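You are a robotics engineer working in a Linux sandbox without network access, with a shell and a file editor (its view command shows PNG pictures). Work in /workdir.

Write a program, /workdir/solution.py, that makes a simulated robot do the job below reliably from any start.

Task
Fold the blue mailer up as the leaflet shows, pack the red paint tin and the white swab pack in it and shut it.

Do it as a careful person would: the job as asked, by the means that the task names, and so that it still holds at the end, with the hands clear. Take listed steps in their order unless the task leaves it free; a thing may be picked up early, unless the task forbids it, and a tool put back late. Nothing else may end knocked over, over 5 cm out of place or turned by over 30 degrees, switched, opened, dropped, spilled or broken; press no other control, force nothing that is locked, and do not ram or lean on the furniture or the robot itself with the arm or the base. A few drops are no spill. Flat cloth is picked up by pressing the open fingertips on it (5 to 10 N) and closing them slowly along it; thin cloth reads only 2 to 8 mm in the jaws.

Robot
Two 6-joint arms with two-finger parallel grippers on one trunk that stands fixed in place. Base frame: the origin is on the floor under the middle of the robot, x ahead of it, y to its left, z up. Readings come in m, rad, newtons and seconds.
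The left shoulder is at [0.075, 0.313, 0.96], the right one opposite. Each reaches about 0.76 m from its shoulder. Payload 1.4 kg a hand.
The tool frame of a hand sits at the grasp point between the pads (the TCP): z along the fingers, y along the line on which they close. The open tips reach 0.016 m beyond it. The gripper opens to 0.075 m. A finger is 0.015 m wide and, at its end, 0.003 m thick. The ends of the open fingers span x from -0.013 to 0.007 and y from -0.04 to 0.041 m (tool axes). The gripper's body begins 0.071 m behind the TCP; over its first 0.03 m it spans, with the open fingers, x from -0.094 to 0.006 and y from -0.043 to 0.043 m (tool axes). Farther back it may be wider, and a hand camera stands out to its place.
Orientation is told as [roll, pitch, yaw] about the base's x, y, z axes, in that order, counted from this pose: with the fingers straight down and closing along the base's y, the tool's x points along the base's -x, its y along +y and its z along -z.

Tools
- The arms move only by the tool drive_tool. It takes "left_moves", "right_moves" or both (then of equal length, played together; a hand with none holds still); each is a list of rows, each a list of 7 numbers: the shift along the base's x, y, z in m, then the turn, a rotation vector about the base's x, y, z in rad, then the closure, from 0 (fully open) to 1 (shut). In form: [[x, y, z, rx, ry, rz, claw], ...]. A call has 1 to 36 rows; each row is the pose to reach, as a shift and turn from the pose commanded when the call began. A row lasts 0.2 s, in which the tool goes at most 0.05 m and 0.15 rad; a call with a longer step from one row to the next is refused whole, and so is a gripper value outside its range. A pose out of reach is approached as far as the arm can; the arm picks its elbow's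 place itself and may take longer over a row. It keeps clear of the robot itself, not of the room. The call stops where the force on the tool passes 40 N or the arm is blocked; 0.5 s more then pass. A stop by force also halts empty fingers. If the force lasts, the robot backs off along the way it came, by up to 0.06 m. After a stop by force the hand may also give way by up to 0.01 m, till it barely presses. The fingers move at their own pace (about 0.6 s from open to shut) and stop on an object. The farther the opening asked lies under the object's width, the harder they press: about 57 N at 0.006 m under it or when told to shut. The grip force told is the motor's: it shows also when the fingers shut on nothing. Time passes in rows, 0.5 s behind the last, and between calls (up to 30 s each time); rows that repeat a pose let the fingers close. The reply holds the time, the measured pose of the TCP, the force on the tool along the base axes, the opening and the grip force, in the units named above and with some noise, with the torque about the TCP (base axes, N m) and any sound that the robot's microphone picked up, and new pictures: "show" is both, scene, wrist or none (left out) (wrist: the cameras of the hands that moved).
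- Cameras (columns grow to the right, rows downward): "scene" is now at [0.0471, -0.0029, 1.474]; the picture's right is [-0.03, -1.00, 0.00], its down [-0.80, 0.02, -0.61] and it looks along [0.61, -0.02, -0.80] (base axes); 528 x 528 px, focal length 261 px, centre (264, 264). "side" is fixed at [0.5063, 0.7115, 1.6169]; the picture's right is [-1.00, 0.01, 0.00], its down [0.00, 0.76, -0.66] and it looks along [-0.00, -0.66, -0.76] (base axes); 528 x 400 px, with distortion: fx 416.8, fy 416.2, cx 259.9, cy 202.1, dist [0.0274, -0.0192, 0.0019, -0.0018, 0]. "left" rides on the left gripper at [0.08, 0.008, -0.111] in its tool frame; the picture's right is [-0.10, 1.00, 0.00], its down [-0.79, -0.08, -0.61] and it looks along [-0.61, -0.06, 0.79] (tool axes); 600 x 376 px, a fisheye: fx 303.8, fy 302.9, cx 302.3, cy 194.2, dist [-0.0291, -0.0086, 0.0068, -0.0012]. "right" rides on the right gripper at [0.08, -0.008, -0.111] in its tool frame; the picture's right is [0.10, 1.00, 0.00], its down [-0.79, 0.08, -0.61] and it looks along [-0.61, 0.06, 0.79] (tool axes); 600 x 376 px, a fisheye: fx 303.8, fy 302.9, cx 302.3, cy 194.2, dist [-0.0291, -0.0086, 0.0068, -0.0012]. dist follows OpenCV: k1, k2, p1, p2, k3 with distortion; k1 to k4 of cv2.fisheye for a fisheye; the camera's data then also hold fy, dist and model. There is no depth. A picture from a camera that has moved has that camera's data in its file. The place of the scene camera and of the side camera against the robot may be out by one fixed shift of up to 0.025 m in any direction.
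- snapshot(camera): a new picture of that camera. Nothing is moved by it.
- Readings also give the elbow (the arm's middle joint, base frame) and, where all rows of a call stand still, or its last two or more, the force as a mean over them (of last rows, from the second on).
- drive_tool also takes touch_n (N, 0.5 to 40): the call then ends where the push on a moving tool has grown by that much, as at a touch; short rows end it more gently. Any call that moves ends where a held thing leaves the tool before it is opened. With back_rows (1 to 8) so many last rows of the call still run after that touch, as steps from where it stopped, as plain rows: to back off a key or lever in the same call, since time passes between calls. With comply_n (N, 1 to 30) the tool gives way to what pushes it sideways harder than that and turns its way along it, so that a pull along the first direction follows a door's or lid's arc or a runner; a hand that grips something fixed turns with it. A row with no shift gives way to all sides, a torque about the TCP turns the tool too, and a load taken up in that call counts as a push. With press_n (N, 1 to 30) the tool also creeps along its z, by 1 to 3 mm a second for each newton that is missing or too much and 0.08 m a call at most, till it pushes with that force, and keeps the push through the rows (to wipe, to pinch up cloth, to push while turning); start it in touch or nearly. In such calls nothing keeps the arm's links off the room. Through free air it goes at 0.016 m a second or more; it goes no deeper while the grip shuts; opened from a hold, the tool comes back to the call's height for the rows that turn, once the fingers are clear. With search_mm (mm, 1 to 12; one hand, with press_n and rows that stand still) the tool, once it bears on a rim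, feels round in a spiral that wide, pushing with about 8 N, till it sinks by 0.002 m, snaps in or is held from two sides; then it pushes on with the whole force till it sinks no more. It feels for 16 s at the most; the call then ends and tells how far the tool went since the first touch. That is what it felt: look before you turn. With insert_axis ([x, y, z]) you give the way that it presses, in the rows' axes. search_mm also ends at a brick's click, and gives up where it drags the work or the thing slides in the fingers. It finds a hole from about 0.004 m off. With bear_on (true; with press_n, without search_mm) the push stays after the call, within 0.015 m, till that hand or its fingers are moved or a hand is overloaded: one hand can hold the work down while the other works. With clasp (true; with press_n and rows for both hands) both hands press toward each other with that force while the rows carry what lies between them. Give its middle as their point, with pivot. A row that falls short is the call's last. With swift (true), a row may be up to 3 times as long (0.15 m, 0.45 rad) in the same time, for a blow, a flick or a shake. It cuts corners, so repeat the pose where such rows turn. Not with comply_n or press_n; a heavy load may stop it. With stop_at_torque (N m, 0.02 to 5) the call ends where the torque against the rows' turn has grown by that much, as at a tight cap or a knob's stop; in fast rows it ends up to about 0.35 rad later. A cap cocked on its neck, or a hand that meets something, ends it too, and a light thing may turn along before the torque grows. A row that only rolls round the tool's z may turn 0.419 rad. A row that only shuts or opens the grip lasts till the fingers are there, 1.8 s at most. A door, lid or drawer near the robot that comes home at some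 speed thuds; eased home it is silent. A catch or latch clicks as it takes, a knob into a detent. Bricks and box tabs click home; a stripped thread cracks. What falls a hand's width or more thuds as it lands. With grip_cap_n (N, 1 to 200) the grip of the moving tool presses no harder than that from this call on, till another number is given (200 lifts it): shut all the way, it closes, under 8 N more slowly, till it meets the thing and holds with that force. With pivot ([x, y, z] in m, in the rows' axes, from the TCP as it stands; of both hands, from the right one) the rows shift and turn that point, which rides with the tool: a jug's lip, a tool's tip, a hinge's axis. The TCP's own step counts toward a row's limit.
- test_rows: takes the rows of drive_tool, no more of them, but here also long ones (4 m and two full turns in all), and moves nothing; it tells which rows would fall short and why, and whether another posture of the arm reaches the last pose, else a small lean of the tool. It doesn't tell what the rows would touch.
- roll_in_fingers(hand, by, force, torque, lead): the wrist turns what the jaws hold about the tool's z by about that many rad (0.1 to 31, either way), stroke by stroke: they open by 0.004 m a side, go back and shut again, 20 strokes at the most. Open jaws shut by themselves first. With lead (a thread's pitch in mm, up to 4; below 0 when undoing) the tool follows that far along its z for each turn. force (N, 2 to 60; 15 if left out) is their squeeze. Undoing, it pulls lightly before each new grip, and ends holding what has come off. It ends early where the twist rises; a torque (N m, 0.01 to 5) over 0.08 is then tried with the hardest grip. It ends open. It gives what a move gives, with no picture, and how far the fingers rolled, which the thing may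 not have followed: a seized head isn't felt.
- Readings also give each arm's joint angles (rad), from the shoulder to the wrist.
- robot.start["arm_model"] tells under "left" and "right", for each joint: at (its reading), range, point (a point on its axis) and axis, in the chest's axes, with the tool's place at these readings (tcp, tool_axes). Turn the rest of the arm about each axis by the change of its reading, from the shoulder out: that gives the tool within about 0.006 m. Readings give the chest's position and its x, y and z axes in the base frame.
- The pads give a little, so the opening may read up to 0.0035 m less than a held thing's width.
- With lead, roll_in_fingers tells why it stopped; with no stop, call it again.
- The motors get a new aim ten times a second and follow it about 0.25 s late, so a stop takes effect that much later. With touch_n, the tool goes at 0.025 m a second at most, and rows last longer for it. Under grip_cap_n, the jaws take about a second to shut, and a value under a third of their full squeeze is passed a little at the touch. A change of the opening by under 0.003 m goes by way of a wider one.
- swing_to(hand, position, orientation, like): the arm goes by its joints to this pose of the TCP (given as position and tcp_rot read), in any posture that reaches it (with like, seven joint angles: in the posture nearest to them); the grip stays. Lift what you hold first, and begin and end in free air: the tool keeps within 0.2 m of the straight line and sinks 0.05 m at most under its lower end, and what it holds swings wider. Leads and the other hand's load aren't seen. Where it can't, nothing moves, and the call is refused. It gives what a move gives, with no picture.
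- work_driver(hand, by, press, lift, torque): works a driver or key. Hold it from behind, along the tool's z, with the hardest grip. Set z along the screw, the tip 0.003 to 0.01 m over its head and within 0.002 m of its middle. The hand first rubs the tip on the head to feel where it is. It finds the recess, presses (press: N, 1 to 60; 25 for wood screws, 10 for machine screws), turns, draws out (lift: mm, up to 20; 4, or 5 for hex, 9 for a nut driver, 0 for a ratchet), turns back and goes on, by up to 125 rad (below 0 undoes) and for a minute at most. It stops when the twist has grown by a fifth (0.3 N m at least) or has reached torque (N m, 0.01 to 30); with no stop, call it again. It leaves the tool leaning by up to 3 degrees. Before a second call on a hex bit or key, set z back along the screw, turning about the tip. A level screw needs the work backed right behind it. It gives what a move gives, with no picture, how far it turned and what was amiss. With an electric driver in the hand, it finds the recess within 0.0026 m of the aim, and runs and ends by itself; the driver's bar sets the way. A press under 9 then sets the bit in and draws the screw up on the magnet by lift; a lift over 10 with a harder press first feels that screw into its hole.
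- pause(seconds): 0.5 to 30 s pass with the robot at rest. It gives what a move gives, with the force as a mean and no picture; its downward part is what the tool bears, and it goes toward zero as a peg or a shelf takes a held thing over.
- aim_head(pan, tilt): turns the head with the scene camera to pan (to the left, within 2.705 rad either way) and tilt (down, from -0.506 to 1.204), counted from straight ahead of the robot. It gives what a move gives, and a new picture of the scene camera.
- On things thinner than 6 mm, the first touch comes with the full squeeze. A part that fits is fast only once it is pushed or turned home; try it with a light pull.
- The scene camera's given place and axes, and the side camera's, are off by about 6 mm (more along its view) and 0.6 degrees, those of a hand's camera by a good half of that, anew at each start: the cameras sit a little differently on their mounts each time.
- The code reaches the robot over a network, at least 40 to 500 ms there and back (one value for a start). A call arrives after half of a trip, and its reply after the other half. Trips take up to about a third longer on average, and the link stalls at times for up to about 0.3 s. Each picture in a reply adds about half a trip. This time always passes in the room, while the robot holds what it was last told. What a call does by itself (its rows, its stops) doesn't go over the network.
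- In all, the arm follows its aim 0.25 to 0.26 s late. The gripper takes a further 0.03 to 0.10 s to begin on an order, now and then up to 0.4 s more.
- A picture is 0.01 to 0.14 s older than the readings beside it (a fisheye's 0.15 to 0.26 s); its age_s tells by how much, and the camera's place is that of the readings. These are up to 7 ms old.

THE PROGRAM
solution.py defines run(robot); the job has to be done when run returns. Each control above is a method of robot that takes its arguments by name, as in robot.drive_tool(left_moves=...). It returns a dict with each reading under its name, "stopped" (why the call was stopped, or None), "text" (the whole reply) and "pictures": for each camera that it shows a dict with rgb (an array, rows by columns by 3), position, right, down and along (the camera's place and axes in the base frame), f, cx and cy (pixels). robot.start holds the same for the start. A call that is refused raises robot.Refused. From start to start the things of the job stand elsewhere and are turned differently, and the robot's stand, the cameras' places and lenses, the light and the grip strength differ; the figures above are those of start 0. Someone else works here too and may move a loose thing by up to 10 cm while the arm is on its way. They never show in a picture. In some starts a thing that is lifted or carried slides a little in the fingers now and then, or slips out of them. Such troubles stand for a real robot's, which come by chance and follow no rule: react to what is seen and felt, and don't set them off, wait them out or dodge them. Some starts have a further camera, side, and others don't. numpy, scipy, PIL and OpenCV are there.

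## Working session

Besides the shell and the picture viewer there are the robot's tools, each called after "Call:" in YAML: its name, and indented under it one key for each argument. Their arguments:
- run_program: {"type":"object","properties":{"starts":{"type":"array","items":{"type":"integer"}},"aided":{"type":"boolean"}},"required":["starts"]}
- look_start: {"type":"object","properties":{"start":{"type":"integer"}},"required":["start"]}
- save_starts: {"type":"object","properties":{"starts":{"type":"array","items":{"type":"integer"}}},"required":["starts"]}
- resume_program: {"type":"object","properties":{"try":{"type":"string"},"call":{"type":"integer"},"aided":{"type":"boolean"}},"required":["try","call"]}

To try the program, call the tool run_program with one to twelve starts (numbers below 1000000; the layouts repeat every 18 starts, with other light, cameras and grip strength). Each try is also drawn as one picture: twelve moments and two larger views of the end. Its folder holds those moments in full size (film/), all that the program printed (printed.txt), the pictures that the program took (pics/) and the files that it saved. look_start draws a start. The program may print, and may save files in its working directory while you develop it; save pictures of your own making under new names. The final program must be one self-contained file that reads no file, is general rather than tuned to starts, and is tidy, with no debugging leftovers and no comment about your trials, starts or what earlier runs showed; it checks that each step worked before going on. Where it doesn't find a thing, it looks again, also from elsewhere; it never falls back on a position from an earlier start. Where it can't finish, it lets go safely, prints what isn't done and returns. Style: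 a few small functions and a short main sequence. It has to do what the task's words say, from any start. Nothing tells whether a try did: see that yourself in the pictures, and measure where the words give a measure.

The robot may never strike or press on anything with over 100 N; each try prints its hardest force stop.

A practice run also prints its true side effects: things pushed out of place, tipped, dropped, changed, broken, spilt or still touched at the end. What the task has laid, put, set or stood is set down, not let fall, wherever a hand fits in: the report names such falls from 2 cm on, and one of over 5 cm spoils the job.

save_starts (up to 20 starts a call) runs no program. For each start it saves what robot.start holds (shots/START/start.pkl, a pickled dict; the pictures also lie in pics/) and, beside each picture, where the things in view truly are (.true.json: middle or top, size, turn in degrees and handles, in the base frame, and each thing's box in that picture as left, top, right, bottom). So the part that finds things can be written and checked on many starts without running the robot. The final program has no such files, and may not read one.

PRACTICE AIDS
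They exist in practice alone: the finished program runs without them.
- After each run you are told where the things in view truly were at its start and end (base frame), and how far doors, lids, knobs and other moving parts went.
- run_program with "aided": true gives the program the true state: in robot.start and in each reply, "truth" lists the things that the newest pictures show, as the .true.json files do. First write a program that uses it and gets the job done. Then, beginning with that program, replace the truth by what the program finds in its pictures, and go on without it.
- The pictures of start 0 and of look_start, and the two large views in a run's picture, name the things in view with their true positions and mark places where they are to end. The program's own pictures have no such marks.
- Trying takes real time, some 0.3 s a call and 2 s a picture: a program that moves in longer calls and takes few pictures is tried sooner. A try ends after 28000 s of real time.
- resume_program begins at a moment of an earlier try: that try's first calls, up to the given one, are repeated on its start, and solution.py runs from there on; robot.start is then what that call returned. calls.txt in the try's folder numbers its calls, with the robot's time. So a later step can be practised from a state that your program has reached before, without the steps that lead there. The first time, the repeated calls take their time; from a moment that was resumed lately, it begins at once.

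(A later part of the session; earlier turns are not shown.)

```bash
cd /workdir; wc -l dev/*.py
```

```text
    15 dev/build.py
     7 dev/build0.py
    42 dev/cal.py
    41 dev/cal2.py
    22 dev/cal3.py
    22 dev/cal4.py
    24 dev/cam.py
   672 dev/core.py
    92 dev/devx.py
    78 dev/dry.py
    20 dev/e1.py
    24 dev/e10.py
    15 dev/e11.py
    19 dev/e12.py
     7 dev/e13.py
    27 dev/e14.py
    22 dev/e15.py
    25 dev/e16.py
    39 dev/e17.py
     9 dev/e18.py
    11 dev/e19.py
    12 dev/e2.py
    12 dev/e20.py
    12 dev/e21.py
    15 dev/e22.py
     8 dev/e23.py
    10 dev/e24.py
     5 dev/e25.py
    13 dev/e26.py
     5 dev/e27.py
    17 dev/e28.py
    12 dev/e29.py
    14 dev/e3.py
     4 dev/e30.py
    17 dev/e4.py
    10 dev/e5.py
    11 dev/e6.py
     5 dev/e7.py
    18 dev/e8.py
    16 dev/e9.py
    49 dev/fit0.py
    17 dev/fric.py
    33 dev/kin.py
   146 dev/lib0.py
   184 dev/main.py
    23 dev/mon.py
    22 dev/offl.py
    12 dev/ov.py
    72 dev/post.py
   757 dev/steps.py
    16 dev/stiff.py
    18 dev/t1.py
     8 dev/t2.py
     7 dev/t3.py
  2813 total
```

```bash
cd /workdir; cat dev/steps.py
```

```text
# ---------------------------------------------------------------- the job

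def mirrored(way):
    """A right-hand path point for the left hand."""
    flip, swap = np.diag([-1.0, 1, 1]), np.diag([1.0, -1, 1])
    key = tuple(np.round(np.abs(way.place), 3)); HINT['m', key] = {k.replace('right', 'left'): v for k, v in HINT.get(key, {}).items()}
    return Way(flip @ way.place, flip @ way.hand @ swap, way.gap, flip @ way.force, swap @ way.at)


def sided(name, path):
    return path if name == 'right' else [mirrored(way) for way in path]


def both(path):
    return {name: sided(name, path) for name in HANDS}


def outer_tip(gap):
    """Inner front corner of the right hand's right fingertip."""
    return 5, -gap / 2, 16


def calibrate(worker):
    """Look at the flat blank with both hand cameras from several postures."""
    views = {name: [] for name in HANDS}
    for i, (place, hand) in enumerate((((130, 60, 150), tool(40, 20, -10)), ((120, 40, 90), tool(70, 0, -45)),
                                       ((150, 130, 70), tool(30, 45, 0)), ((130, 90, 70), tool(0, 15, 0)))):
        worker.move(**both([Way(place, hand, OPEN)]), hold=1)
        worker.look(*HANDS, rough=i < 2)
        for picture in worker.pictures:
            views[picture.name].append(picture)
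    for pictures in views.values():
        worker.belief.fit_mount(pictures)
    worker.recalibrate()


def arc(crease, radius, angle):
    """Point at this distance from an upward-folding crease at u = crease, and the way out along the panel."""
    out = np.array([np.cos(np.radians(angle)), 0, np.sin(np.radians(angle))])
    return np.array([crease, 0, 1.5]) + radius * out, out


def on(panel, u, v, angles):
    """Where a point on the outer face of the blank lies with the creases at these angles, and the way inward."""
    rot, shift = panel_frames(angles)[panel]
    return rot @ [u, v, -1.5] + shift, rot[:, 2]


def sprung(peak):
    """Angle to which a crease springs back."""
    return 0.56 * (peak - 10)


def rest_height(hand, gap=0):
    """Height of the middle of the fingertips when their lowest corner is at zero."""
    return -min(hand[2] @ [x, y * (gap / 2 + 3), 0] for x in (-9, 6) for y in (-1, 1))


def reach(worker, name, u, v):
    """Level distance of a point of the mailer's frame from the foot of an arm."""
    origin, frame = worker.belief.frame()
    return np.linalg.norm((origin + frame @ [u, v, 0] - worker.arms[name].points[0])[:2])


def clamp(worker, u, v, force):
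    """Set one finger of each open hand on the table beside two opposite edges and clamp the blank between them."""
    land, press = {}, {}
    for name, s in SIDE.items():
        pitch = np.clip((reach(worker, name, s * (u - 37), v) - 400) / 4, -12, 36)
        way = Way((u + 8, v, 0), tool(0, pitch, -7), 46, at=(5 if pitch > 0 else -8, -23, 16))
        land[name] = sided(name, [way.moved(0, 0, 35), way.moved(0, 0, 5), way.moved(0, 0, -2), way.but(force=(0, 0, -3))])
        press[name] = sided(name, [way.moved(-6, 0, 0, force=(-force, 0, -3))])
    worker.move(speed=(30, 15, 4), **land)
    worker.move(speed=3, hold=1, **press)
    span = worker.tip('right', press['right'][0].at)[0] - worker.tip('left', press['left'][0].at)[0]
    worker.p('SPAN', round(span - 2 * u))
    return {name: path[0] for name, path in press.items()} if span > 2 * u - 16 else None


def let_go(worker, out=15, up=110):
    paths = {}
    for name, s in SIDE.items():
        way = worker.here(name)
        way = way.but(place=worker.tip(name, way.at), force=np.zeros(3))
        paths[name] = [way.moved(s * out, 0, w) for w in (3, up)]
    worker.move(speed=(10, 30), **paths)


def review(worker, *cameras, shift=3, yaw=2, expected=()):
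    """Look at the mailer, which may have shifted and whose creases may or may not have the expected angles."""
    worker.belief.loosen(shift, yaw)
    for crease, angle in dict(expected).items():
        worker.belief.expect(crease, angle, 18)
    if not worker.look(*cameras, 'scene'):
        worker.p('DISAGREE')
    return worker.belief.angles()


def slide(worker, tolerance=15):
    """Clamp the flat blank by a pair of ears and slide it to its work place, square to the robot."""
    belief, goal, index = worker.belief, worker.place, Belief.POSE[[0, 1, 3]]
    worker.placed = True
    for _ in range(5):
        *now, yaw = belief.mean[index]
        shift = turn(-yaw * UP) @ [*np.subtract(goal, now), 0]
        if np.linalg.norm(shift) < tolerance and abs(yaw + 90) < tolerance / 3.5 and now[0] > 272:
            return
        far = max(reach(worker, name, s * 111, 80) for name, s in SIDE.items()) > 550
        held = clamp(worker, 148, -75 if far else 80, 7)
        if held:
            paths = {name: [] for name in HANDS}
            for share in np.linspace(0, 1, 6):
                part = turn(share * (-90 - yaw) * UP)
                for name, way in held.items():
                    upright = turn([share * np.clip(shift[1] / 4, min(0, -57 * way.hand[1, 2]), 0), 0, 0])
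                    paths[name].append(way.but(place=part @ way.place + share * shift, hand=part @ upright @ way.hand,
                                               force=part @ (way.force * [1, 1, 0.4])))
            worker.move(speed=10, hold=1, **paths)
            belief.mean[index] = *goal, -90
        let_go(worker)
        review(worker, *HANDS, shift=8 + 0.1 * np.linalg.norm(shift), yaw=3 + 0.1 * abs(yaw + 90))
    raise Trouble('the mailer does not slide into place')


def squeeze_wing(worker):
    """Clamp the lid by its wings and bend the right one up, so that a fingertip can get under it.
    The clamp eases as the wing rises, or the blank would shoot away when the crease gives."""
    held, angle = clamp(worker, 142, 197, 11), 0
    if held:
        way = held['right']
        floor = worker.tip('right', way.at)[2]
        for drive in np.arange(2.5, 6.6, 0.65):
            edge, out = arc(87, 55, angle + 11)[0], arc(87, 55, angle + 6)[1]
            force = -np.interp(angle, (5, 15, 22), (11, 8.5, 7)) * out + drive * np.array([-out[2], 0, out[0]])
            worker.move(speed=4, right=[way.but(place=edge + [2, 197, floor - 1.5], hand=turn([0, angle + 6, 0]) @ way.hand, force=force)],
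                        left=[held['left'].but(force=(-force[0], 0, -3))])
            angle = np.degrees(np.arcsin(np.clip((worker.tip('right', way.at)[2] - floor) / 55, 0, 1)))
            worker.p('NOW', round(angle))
            if angle > 29:
                break
        worker.snap('scene')
    let_go(worker, 30, 60)
    review(worker, 'right', shift=8, yaw=3, expected={'right wing': sprung(max(10, angle))})
    return angle > 24


def lid_path(angles):
    """Path on which the shut right hand, behind the lid, carries it and the back wall forward."""
    path = []
    for angle in angles:
        u, along, off, yaw, pitch, tilt = (np.interp(angle, (0, 20, 50, 80, 100, 115, 130, 160), row) for row in (
            (64, 64, 64, 62, 58, 40, 20, 10), (190, 188, 178, 170, 165, 150, 140, 135), (17, 16, 13, 9, 7, 6, 5, 4),
            (0, 0, 0, 0, 5, 20, 40, 50), (20, 14, 10, 2, -10, -12, -12, -10), (-55, -66, -66, -58, -44, -38, -28, -25)))
        place, inward = on('lid', u, along, {'back': angle})
        path.append(hint(Way(place - off * inward, tool(yaw, pitch, tilt), 0, 2.0 * inward + [-1, 0, 0]), back=angle))
    return path


def press(place, hand, force, gap=0):
    """Path that sets the fingertips on the card at (u, v) and bears down."""
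    way = Way((*place, 3 + rest_height(hand, gap)), hand, gap)
    return [way.moved(0, 0, 50), way.moved(0, 0, 5), way.moved(0, 0, -1), way.but(force=(0, 0, -force))]


def unpress(worker, name, up=50):
    way = worker.here(name).but(force=np.zeros(3))
    return [way, way.moved(0, 0, up)]


def unloaded(path):
    return [way.but(force=np.zeros(3)) for way in path]


def finger_points(gap):
    """Points on the two fingers, in the tool's frame."""
    depths = [-55, -37, -12, 16]
    return np.array([(x, s * (gap / 2 + y), z) for z in range(16, -55, -2) for s in (-1, 1)
                     for x in np.linspace(np.interp(z, depths, [-94, -55, -30, -9]), 6, 7)
                     for y in (0, np.interp(z, depths, [27, 17, 8, 3]))])


def against(panel, u, v, angles, hand, push=0, face=1):
    """Path point at which the shut fingers, their tips at (u, v), lie against a panel's outer face (inner: -1)."""
    rot = panel_frames(angles)[panel][0]
    place, inward = on(panel, u, v, angles)
    points = (finger_points(0) - TIP) @ hand.T @ rot + [u, v, 0]
    outline = np.array(PANELS[panel][3], np.float32)
    depth = max(face * w for a, b, w in points if cv2.pointPolygonTest(outline, (a, b), False) >= 0)
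    return hint(Way(place + (1.5 - face * (1.5 + depth)) * inward, hand, 0, face * push * inward), **angles)


def blend(angle, knots, *rows):
    return [np.interp(angle, knots, row) for row in rows]


ASIDE = Way((205, 0, 110), tool(75, 20, -15))
AWAY = Way((270, 20, 125), tool(50, 20, -10), OPEN)


def topple_path():
    """Path on which the shut left hand lays the upright lid back on the table, so that the base rears up."""
    path = []
    for slope in (86, 70, 55, 40, 25, 10, 0):
        pitch, tilt = blend(slope, (0, 86), (25, 45), (25, 45))
        back = max(65, slope)
        path.append(against('lid', -45, 228, {'back': back, 'base': back - slope}, tool(-90, pitch, tilt), face=-1))
    return [path[0].moved(-40, -40, 0)] + path + [path[-1].but(force=(0, 0, -4))]


def grasp_front(base, front, gap=0, depth=22, press=0):
    """The right hand astride the front wall."""
    angles = {'base': base, 'front': front}
    place, inward = on('front', 62, depth - 123, angles)
    return hint(Way(place + 1.5 * inward, turn([90 - base - front, 0, 0]) @ tool(90, 0, -35), gap, (0, 0, -press)), **angles)


def ear_path(wall, slope, angles):
    """Path on which the shut right hand swings an ear in; the wall stands at this slope."""
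    path, sign = [], 1 if wall == 'back' else -1
    for angle in angles:
        if wall == 'front':
            yaw, pitch, tilt = blend(angle, (0, 90, 150), (90, 80, 80), (12, 8, -5), (-38, -43, -43))
        else:
            yaw, pitch, tilt = blend(angle, (0, 30, 60, 90), (40, 40, 40, 60), (10, 20, 30, 30), (-50, -50, -38, -26))
        height = 80 + np.interp(angle, (0, 45), (1, 0)) * np.interp(slope, (45, 70), (12, 0))
        path.append(against(f'right {wall} ear', 132, sign * height, {wall: slope, f'right {wall} ear': angle}, tool(yaw, pitch, tilt), 2))
    return path


def side_way(outer, top, tilt, push, v=-20, gap=0, along=212):
    way = against('right inner', along, v, {'right outer': outer, 'right top': top},
                  tool(0, np.interp(outer, (30, 80), (0, 22)), tilt), push)
    return way.but(gap=gap, at=(0, gap / 2, 16))


def die(u, w, gap, tilt, force=(0, 0, 0)):
    """The open right hand over its side wall, the inner fingertip at (u, w)."""
    return Way((u, -5, w), tool(0, 22, tilt), gap, force, (0, gap / 2, 16))


def nudge(slope, wing=0):
    """The shut right hand behind the lid's wing, with the back wall at this slope."""
    return against('right wing', 110, 170, {'back': slope, 'right wing': wing}, tool(0, 10, -45), 0.5)


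OTHER = {'left': 'right', 'right': 'left'}


def go(worker, name, path, **options):
    """One hand follows a path that is written for the right hand."""
    worker.move(**{name: sided(name, path)}, **options)


def pinches(worker, name):
    """Whether there is card between the shut fingers."""
    return 1.2 < worker.arms[name].width < 5.5


def take_hold(worker, name):
    """Pinch the front wall from above and stand it upright; then the other hand, if it holds the wall, lets go."""
    lean = 0 if worker.holder else max(0, 65 * np.cos(np.radians(worker.belief.angles()['front'])))
    near = grasp_front(0, 88, 30)
    astride = near.moved(0, -lean / 2, -lean / 7, gap=min(OPEN, 30 + 1.2 * lean))
    above = astride.moved(0, 0, 47)
    paths = {name: sided(name, [above.moved(40, 0, 30), above, astride, near])}
    if worker.holder:
        paths[worker.holder] = [holding(worker, front=88, force=(0, 0, 0))]
    worker.move(speed=(30, 20, 12, 6), **paths)
    go(worker, name, [near.but(gap=0)], hold=2)
    if not pinches(worker, name):
        go(worker, name, [near, above])
        raise Mishap('the front wall is not in the fingers')
    if worker.holder:
        release_front(worker)
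    worker.belief.expect('front', 88, 2)
    anchor(worker, name)


def fold_ear(worker, name, wall):
    """Swing an ear in and on almost flat against its wall, so that it springs back to a right angle."""
    slope = worker.belief.angles()[wall]
    if wall == 'back':
        path = ear_path(wall, min(slope, 73), [*range(0, 166, 15), 172])
        entry = [path[0].moved(70, 10, 50), path[0].moved(40, 18, 5), path[0].moved(0, 18, 0)]
        leave = [path[4].moved(70, -10, 30)]
    else:
        path = ear_path(wall, slope, [*range(0, 151, 15), 160])
        entry, leave = [path[0].moved(20, -15, 60), path[0].moved(0, -10, 0)], []
    go(worker, name, unloaded(entry) + path, speed=(30, 15, 15, 10))
    worker.snap('scene')
    go(worker, name, unloaded(path[-2:3:-1] + leave + [ASIDE]), speed=20)


UNDER = Way((212, -42, 8), tool(0, 10, -55))
RAISE = [(30, -55, 212), (45, -50, 208), (60, -45, 205), (75, -38, 205), (88, -32, 205)]


def raise_path():
    return [side_way(angle, 0, tilt, 1.5, along=along) for angle, tilt, along in RAISE]


def propping(outer, top, along, v, yaw, pitch, tilt, gap, push, prop=0):
    """The open right hand with one fingertip on the side wall and the other toward the back of the lid's wing."""
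    way = against('right inner', along, v, {'right outer': outer, 'right top': top}, tool(yaw, pitch, tilt), push)
    return way.but(gap=gap, force=way.force - [0, prop, 0], at=(0, gap / 2, 16))


def turning(top, push, prop=3):
    along, v, yaw, pitch, tilt = blend(top, (0, 25, 40, 55, 72, 90), (210, 211, 208, 200, 192, 186), (2, 7, 9, 10, 10, 10),
                                       (80, 78, 76, 75, 75, 75), (20, 23, 24, 24, 24, 24), (-58, -58, -60, -60, -60, -60))
    return propping(91, top, along, v, yaw, pitch, tilt, 72, push, prop)


def top_angle(worker, name):
    """How far the side wall's inner half is turned, going by the fingertip that lies on it."""
    def bearing(place):
        return np.arctan2(97 - abs(place[0]), place[2] - 67)
    tops = np.arange(-10, 111, 10)
    return np.interp(bearing(worker.tip(name, worker.arms[name].at)), [bearing(turning(top, 0).place) for top in tops], tops)


def turn_over_propped(worker, name):
    """Stand the first side wall up and turn its inner half level. Until that half lies over the ears, the back wall
    springs open, so the hand's other finger holds it upright by the lid's wing."""
    V = worker.variant
    if V == 2:
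        work(worker, name, raise_path()[:-1] + [side_way(88, 0, -30, 1.5, -10, 66)], speed=12)
< truncated lines 330-473 >
...1]
    worker.holder, worker.pinch = name, Way((worker.tip(name) - shift) @ rot, rot.T @ hand)


def holding(worker, base=0, front=86, force=(0, 0, -7)):
    """Path point at which the holding hand keeps the base and the front wall at these angles."""
    rot, shift = panel_frames({'base': base, 'front': front})['front']
    return Way(rot @ worker.pinch.place + shift, rot @ worker.pinch.hand, 0, force)


def track(worker):
    """The mailer has gone along with the hand that holds it."""
    if not pinches(worker, worker.holder):
        raise Mishap('the mailer has slipped out of the fingers')
    belief, pinch, (place, hand) = worker.belief, worker.pinch, worker.arms[worker.holder].pose()
    wall = hand @ pinch.hand.T
    across = wall[:, 0] @ belief.frame()[1]
    belief.mean[Belief.POSE[3]] += np.degrees(np.arctan2(across[1], across[0]))
    origin, frame = belief.frame()
    foot = np.array([pinch.place[0], -59, 0])
    belief.mean[Belief.POSE[:2]] += (place + hand @ TIP + wall @ (foot - pinch.place) - origin - frame @ foot)[:2]
    belief.loosen(1.5, 1)


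def carry(worker):
    """Slide the held mailer to its work place, square to the robot."""
    worker.belief.mean[Belief.POSE[[0, 1, 3]]] = *worker.place, -90
    worker.move(speed=12, **{worker.holder: [holding(worker, force=(0, 0, 0))] * 2 + [holding(worker)]})
    track(worker)


def work(worker, name, path, **options):
    """The same, while the other hand holds the front wall against the push."""
    path = sided(name, path)
    braced = [holding(worker, force=-way.force * [0.7, 0.7, 0] - 7 * UP) for way in path]
    worker.move(**{name: path, worker.holder: braced}, **options)


def get_under_side(worker, name):
    """The holding hand tips the mailer back, so that a fingertip can slip under the side wall."""
    free = (0, 0, 0)
    go(worker, name, [UNDER.moved(45, -10, 40)])
    worker.move(speed=(12, 20, 12), **{worker.holder: [holding(worker, 20, 78, free)],
                                       name: sided(name, [UNDER.moved(45, -10, 30), UNDER.moved(35, -5, 0), UNDER])})
    worker.move(speed=8, **{worker.holder: [holding(worker, force=free)] * 3 + [holding(worker)],
                            name: sided(name, [side_way(20, 0, -55, 2, v=-30)])})
    track(worker)


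def fold_wing(worker, name, stiff):
    """One finger swings a wing of the lid round; with the other behind the lid, the hand then pinches it nearly flat.
    The lid gives way forward until the wing's crease does."""
    angles, path = worker.belief.angles(), []
    hand = tool(90, -2, -60)
    for angle in (0, 15, 30, 45, 60, 80, 100, 115, 130, 145, 158, 170):
        slopes = (103, 107, 104, 97, 90) if stiff else (90, 93, 94, 93, 90)
        slope, radius = blend(angle, (0, 15, 30, 60, 100, 140), (angles['back'] + angles['lid'], *slopes), (45, 46, 46, 45, 45, 46))
        place, inward = on('right wing', 87 + radius, 196, {'back': 88, 'lid': slope - 88, 'right wing': angle})
        gap = min(66, 3 + 46 * np.sin(np.radians(angle)) + max(0, 135 - angle) / 2 + 60 * (angle < 90))
        path.append(hint(Way(place - 1.5 * inward, hand, gap, 2.5 * inward * (0 < angle < 150), (0, gap / 2 + 1.5, 16)), right_wing=angle, lid=slope - 88))
    first = path[0].moved(0, 15, 0)
    wide = path[-1].moved(0, -54, 0, gap=OPEN, at=(0, OPEN / 2 + 1.5, 16))
    go(worker, name, [first.moved(50, -30, 5), first.moved(30, 0, 0), first])
    for part in (path[:3], path[3:5], path[5:8]):
        work(worker, name, part, speed=10)
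        worker.snap(name)
    work(worker, name, path[8:], speed=8, hold=1)
    worker.snap(name, 'scene')
    go(worker, name, [wide, wide.moved(80, 0, 15), ASIDE.moved(0, 0, 30)], speed=(12, 25, 30), hold=1)
    worker.belief.expect(name + ' wing', 90, 8)
    worker.belief.expect('back', 88, 2)
    worker.belief.expect('lid', 3, 6)


def grasp_tuck(slope, lid, tuck, gap=0, out=0, push=0, drag=0):
    """The right hand astride the side edge of the tuck flap; `press` bears down on the lid's edge."""
    angles = {'back': slope, 'lid': lid, 'tuck': tuck}
    place, inward = on('tuck', 55 + out * 0.77, 278 + out * 0.64, angles)
    hand = turn([slope + lid + tuck - 90, 0, 0]) @ tool(90, 0, -50)
    edge = on('tuck', 55 + out * 0.77, 239 + out * 0.64, angles)[0]
    force = panel_frames(angles)['lid'][0] @ [0, -drag, push]
    return hint(Way(edge + 1.5 * inward, hand, gap, force, TIP + (edge - place) @ hand), lid=lid, tuck=tuck)

def fold_tuck(worker, name, peak=112):
    """Pinch the tuck flap and bend it over; then, with the other hand out of the way, bend the lid forward by it."""
    slope = worker.belief.angles()['back']
    lid = worker.belief.angles()['lid']
    go(worker, name, [grasp_tuck(slope, lid, 0, 60, 45).moved(70, -20, -40)] + [grasp_tuck(slope, lid, 0, 60, out) for out in (45, 0)], speed=(30, 25, 12))
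    go(worker, name, [grasp_tuck(slope, lid, 0)], hold=2)
    if worker.arms[name].width < 1.5:
        raise Trouble('the tuck flap is not in the fingers')
    work(worker, name, [grasp_tuck(slope, -angle * 0.29, angle) for angle in np.linspace(15, peak, 7)], speed=10, hold=1)
    worker.snap(name, 'scene')
    work(worker, name, [grasp_tuck(slope, lid, tuck) for lid, tuck in ((-22, 90), (-10, 70), (0, 62))], speed=12)
    release_front(worker)
    crease_lid(worker, name)


def lid_angle(worker, name):
    """How far the lid leans forward, going by the point of the hand that lies on it."""
    _, v, w = worker.tip(name, worker.arms[name].at)
    return np.degrees(np.arctan2(60 - v, w - 67))


def crease_lid(worker, name):
    """Bend the lid forward by the pinched tuck flap, so that it stays leaning."""
    go(worker, name, [grasp_tuck(90, lid, min(58, 68 - lid), push=push, drag=6)
                      for lid, push in ((0, 0), (12, 1), (24, 2.5), (34, 3), (44, 2.5))], speed=10, hold=1)
    worker.snap('side')
    go(worker, name, [grasp_tuck(90, lid, 72 - lid, drag=drag) for lid, drag in ((36, 4), (26, 4), (16, 4), (16, 0))], speed=10, hold=1)
    clear = grasp_tuck(90, 16, 54, 24, 55)
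    go(worker, name, [grasp_tuck(90, 16, 54, 24), clear, clear.moved(70, 0, 0), ASIDE], speed=(8, 15, 30), hold=1)
    worker.belief.expect('lid', 15, 8)
    worker.belief.expect('tuck', 54, 8)


def on_lid(lid, pitch, gap, push=0, drag=0):
    """The right hand with its rear fingertip on the lid, which leans forward by this angle."""
    place, inward = on('lid', 0, 214, {'back': 90, 'lid': lid})
    force = push * inward + drag * cross([1, 0, 0], inward)
    return hint(Way(place, tool(90, pitch, -15), gap, force, (0, -gap / 2, 16)), lid=lid)


def on_tuck(lid, tuck, gap):
    """The right hand with its front fingertip on the tuck flap."""
    place = on('tuck', 0, 273, {'back': 90, 'lid': lid, 'tuck': tuck})[0]
    return hint(Way(place, tool(90, 8, -15), gap, at=(0, gap / 2, 16)), lid=lid, tuck=tuck)


def wedge(lid, push=0, drag=0):
    """The right hand holding the lid and its sharply folded tuck flap between its fingertips."""
    return hint(on_lid(lid, lid - 19, 31, push, drag), lid=lid, tuck=116)


def shut_lid(worker, name):
    """Squeeze the tuck flap round, lead it in behind the front wall and push the lid home.
    The other hand stands behind the back wall, so that the mailer does not slide away."""
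    angles, other = worker.belief.angles(), OTHER[name]
    lid = angles['back'] + angles['lid'] - 90
    stop = against('back', 0, 107, {'back': 90}, tool(25, -15, -60))
    behind = [stop.moved(150, 20, 25, hand=tool(35, 10, -50)), stop.moved(70, 22, 5, hand=tool(25, -5, -60)), stop.moved(0, 15, 0)]

    def backed(path, brace, **options):
        worker.move(**{name: sided(name, path), other: sided(other, [stop.but(force=(0, -brace, 0))] * len(path))}, **options)
        worker.snap('side', 'right')

    first = on_tuck(lid, angles['tuck'], 58)
    go(worker, other, [*behind, stop], speed=(30, 25, 20, 8))
    go(worker, name, [first.moved(120, 0, 60), first.moved(0, 0, 35), first], speed=(30, 25, 10))
    backed([on_tuck(lid + 5, 75, 56), on_tuck(lid + 8, 95, 52), on_tuck(lid + 10, 112, 42), wedge(lid + 13, 0, 2)], 1, speed=5, hold=1)
    for part in ([wedge(34, 1, 3), wedge(44, 1.5, 3.5)], [wedge(56, 1, 3)], [wedge(68, 0, 2.5)]):
        backed(part, 1.5, speed=5, hold=1)
    path = [on_lid(lid, pitch, gap, push) for lid, pitch, gap, push in ((69, 30, 40, 1), (75, 12, 40, 2), (82, 8, 20, 2), (92, 8, 20, 2))]
    backed(path[:2], 0, speed=5)
    backed(path[2:] + [path[-1].but(force=(0, 0, -4))], 0, speed=5, hold=2)
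    go(worker, name, unloaded([path[-1], path[-1].moved(0, 0, 20), path[-1].moved(0, 0, 140), ASIDE.moved(0, 0, 80)]), speed=(5, 5, 15, 30), hold=1)
    go(worker, other, [*behind[::-1], ASIDE], speed=(10, 25, 30), hold=1)
    worker.belief.expect('lid', 88, 8)
    worker.belief.expect('tuck', 90, 3)


def release_front(worker):
    name, above = worker.holder, grasp_front(0, 90, 30, -25)
    if worker.arms[name].force.any():
        worker.move(**{name: [holding(worker, force=(0, 0, 0))]}, hold=1)
    worker.move(**{name: [worker.here(name).but(gap=30)]}, hold=1)
    go(worker, name, [above, above.moved(50, 0, 40), ASIDE], speed=(12, 25, 30), hold=1)
    worker.holder = None


def reachable(worker, name, way):
    """Whether a hand gets to a path point, with its camera clear of the robot's trunk."""
    (origin, frame), arm = worker.frame(), worker.arms[name]
    place, hand = origin + frame @ (way.place - way.hand @ way.at), frame @ way.hand
    nearest = min((place + hand @ [100, y, z])[0] for y in (-26, 26) for z in (-100, -140))
    return nearest > 180 and arm.inverse(place, hand, arm.goal)[1] < 3


def item_grasp(spot, height, lean=0, tilt=0, along=0, gap=OPEN):
    """The hand astride an item at spot (u, v, direction), `along` from its middle toward the hand's camera."""
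    spin = turn((spot[2] - 90) * UP)
    hand = spin @ tool(0, lean, tilt)
    return Way([*spot[:2], height + 3.5 + rest_height(hand, 62)] + spin @ [0, -along, 0], hand, gap)


def hover(way):
    return way.moved(*(35 * UP - 35 * way.hand[:, 2]))


def plan_grasp(worker, name, item, spot):
    """The most upright grasp within reach: the item's spot as the hand will take it, the lean, the tilt and `along`."""
    choices = [(flip + skew, lean, tilt, along, abs(lean - 22) / 10 + abs(tilt) / 4 + abs(skew) / 7 + along / 20)
               for flip in (0, 180) for skew in (0, -15, 15) for lean in (-20, -10, 0, 12, 22, 31, 40, 48)
               for tilt in (0, -10, 10) for along in (0, ITEMS[item][0] / 5)]
    for swing, *grip, _ in sorted(choices, key=lambda choice: choice[-1]):
        way = item_grasp(np.add(spot, [0, 0, swing]), 0, *grip)
        if reachable(worker, name, way) and reachable(worker, name, hover(way)):
            return way, grip
    raise Trouble(f'the {item} lies out of reach')


def lookout(name, u=250, v=70):
    return sided(name, [Way((u, v, 120), tool(20, 15, 0), OPEN)])


def locate(worker, item, name):
    """Where an item lies on the desk; if the head camera does not show it, look again from elsewhere."""
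    for view in (None, (250, 70), (190, 20), (300, 150)):
        if view:
            worker.move(**{name: lookout(name, *view)}, hold=1)
        for camera in ('scene', *[name] * bool(view)):
            spot = find_item(worker, worker.picture(camera), item)
            if spot:
                return spot
    raise Trouble(f'the {item} is not to be seen')


def pick(worker, name, item):
    """Take an item from the desk, checking from close above that it still lies where it was seen.
    Returns how the hand holds it."""
    spot = None
    for _ in range(6):
        if not spot:
            spot = locate(worker, item, name)
            worker.move(**{name: lookout(name)})
        way, grip = plan_grasp(worker, name, item, spot)
        worker.move(**{name: [hover(way)]}, hold=1)
        guess, spot = spot, find_item(worker, worker.picture(name), item)
        worker.p('ITEM', item, np.array(guess), np.array(spot or 0.0), grip)
        if not spot or np.hypot(*np.subtract(spot, guess)[:2]) > 25 or abs((spot[2] - guess[2] + 90) % 180 - 90) > 20:
            continue
        way, grip = plan_grasp(worker, name, item, spot)
        worker.move(speed=(20, 10), **{name: [way.moved(0, 0, 30), way]})
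        worker.move(**{name: [way.but(gap=0)]}, hold=4, grip_cap_n=25)
        worker.move(speed=10, **{name: [way.moved(0, 0, 18, gap=0)]})
        if holds(worker, name, item):
            return grip
        worker.move(speed=10, **{name: [way.but(gap=worker.arms[name].gap), way, way, hover(way)]}, grip_cap_n=200)
        spot = None
    raise Trouble(f'the {item} cannot be picked up')


def holds(worker, name, item):
    if worker.dry: return True
    return abs(worker.arms[name].width - ITEMS[item][1]) < 7


def put(worker, name, item, way, route):
    """Carry the item along a route, set it down and draw the hand up. Returns whether it was still held."""
    worker.move(speed=20, **{name: [point.but(gap=0) for point in route]}, hold=1)
    if holds(worker, name, item):
        worker.move(speed=(10, 4), **{name: [way.moved(0, 0, w, gap=0) for w in (6, -2)]}, hold=1)
    if worker.dry: o, f = worker.frame(); SPOTS[item] = (o + f @ way.place, np.degrees(np.arctan2(*(f @ way.hand[:, 0])[1::-1])))
    held, here = holds(worker, name, item), worker.here(name).but(gap=ITEMS[item][1] + 10)
    worker.move(**{name: [here]}, hold=2, grip_cap_n=200)
    worker.move(speed=(12, 25), **{name: [here.moved(0, 0, 25), here.but(place=[*here.place[:2], 110])]})
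    return held


def park(worker, name, item):
    """Lay an item beside the mailer, where no hand passes low and it is easy to reach."""
    (origin, frame), (middle, axes) = worker.frame(), worker.belief.frame()
    blank = (np.concatenate([outline[0] for outline in OUTLINES]) @ axes.T + middle - origin) @ frame
    out = max([315, *(SIDE[name] * blank[np.abs(blank[:, 1] - 125) < 80, 0] + 58)])
    lean, _, along = pick(worker, name, item)
    way = item_grasp((SIDE[name] * out, 125, 90), 0, lean, 0, along)
    return put(worker, name, item, way, [way.moved(0, 0, 20)])


def pack(worker, name, item, height):
    """Lay an item lengthwise in the mailer, at this height."""
    for _ in range(4):
        lean, _, along = pick(worker, name, item)
        if not 0 <= lean < 35:
            way = item_grasp((SIDE[name] * 260, 60, 90), 0, lean, 0, along)
            put(worker, name, item, way, [way.moved(0, 0, 20)])
            continue
        way = item_grasp((0, 2, 90 + 90 * SIDE[name]), height, lean, 0, along)
        beside = item_grasp((SIDE[name] * 215, -5, 90 + 80 * SIDE[name]), 0, lean, 0, along)
        held = put(worker, name, item, way, [beside.moved(0, 0, 20), beside.moved(0, 0, 82), way.moved(0, 0, 82 - height)])
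        worker.snap(name, 'scene')
        go(worker, name, [ASIDE, AWAY], hold=1)
        if held:
            return
    raise Trouble(f'the {item} is not in the mailer')
```

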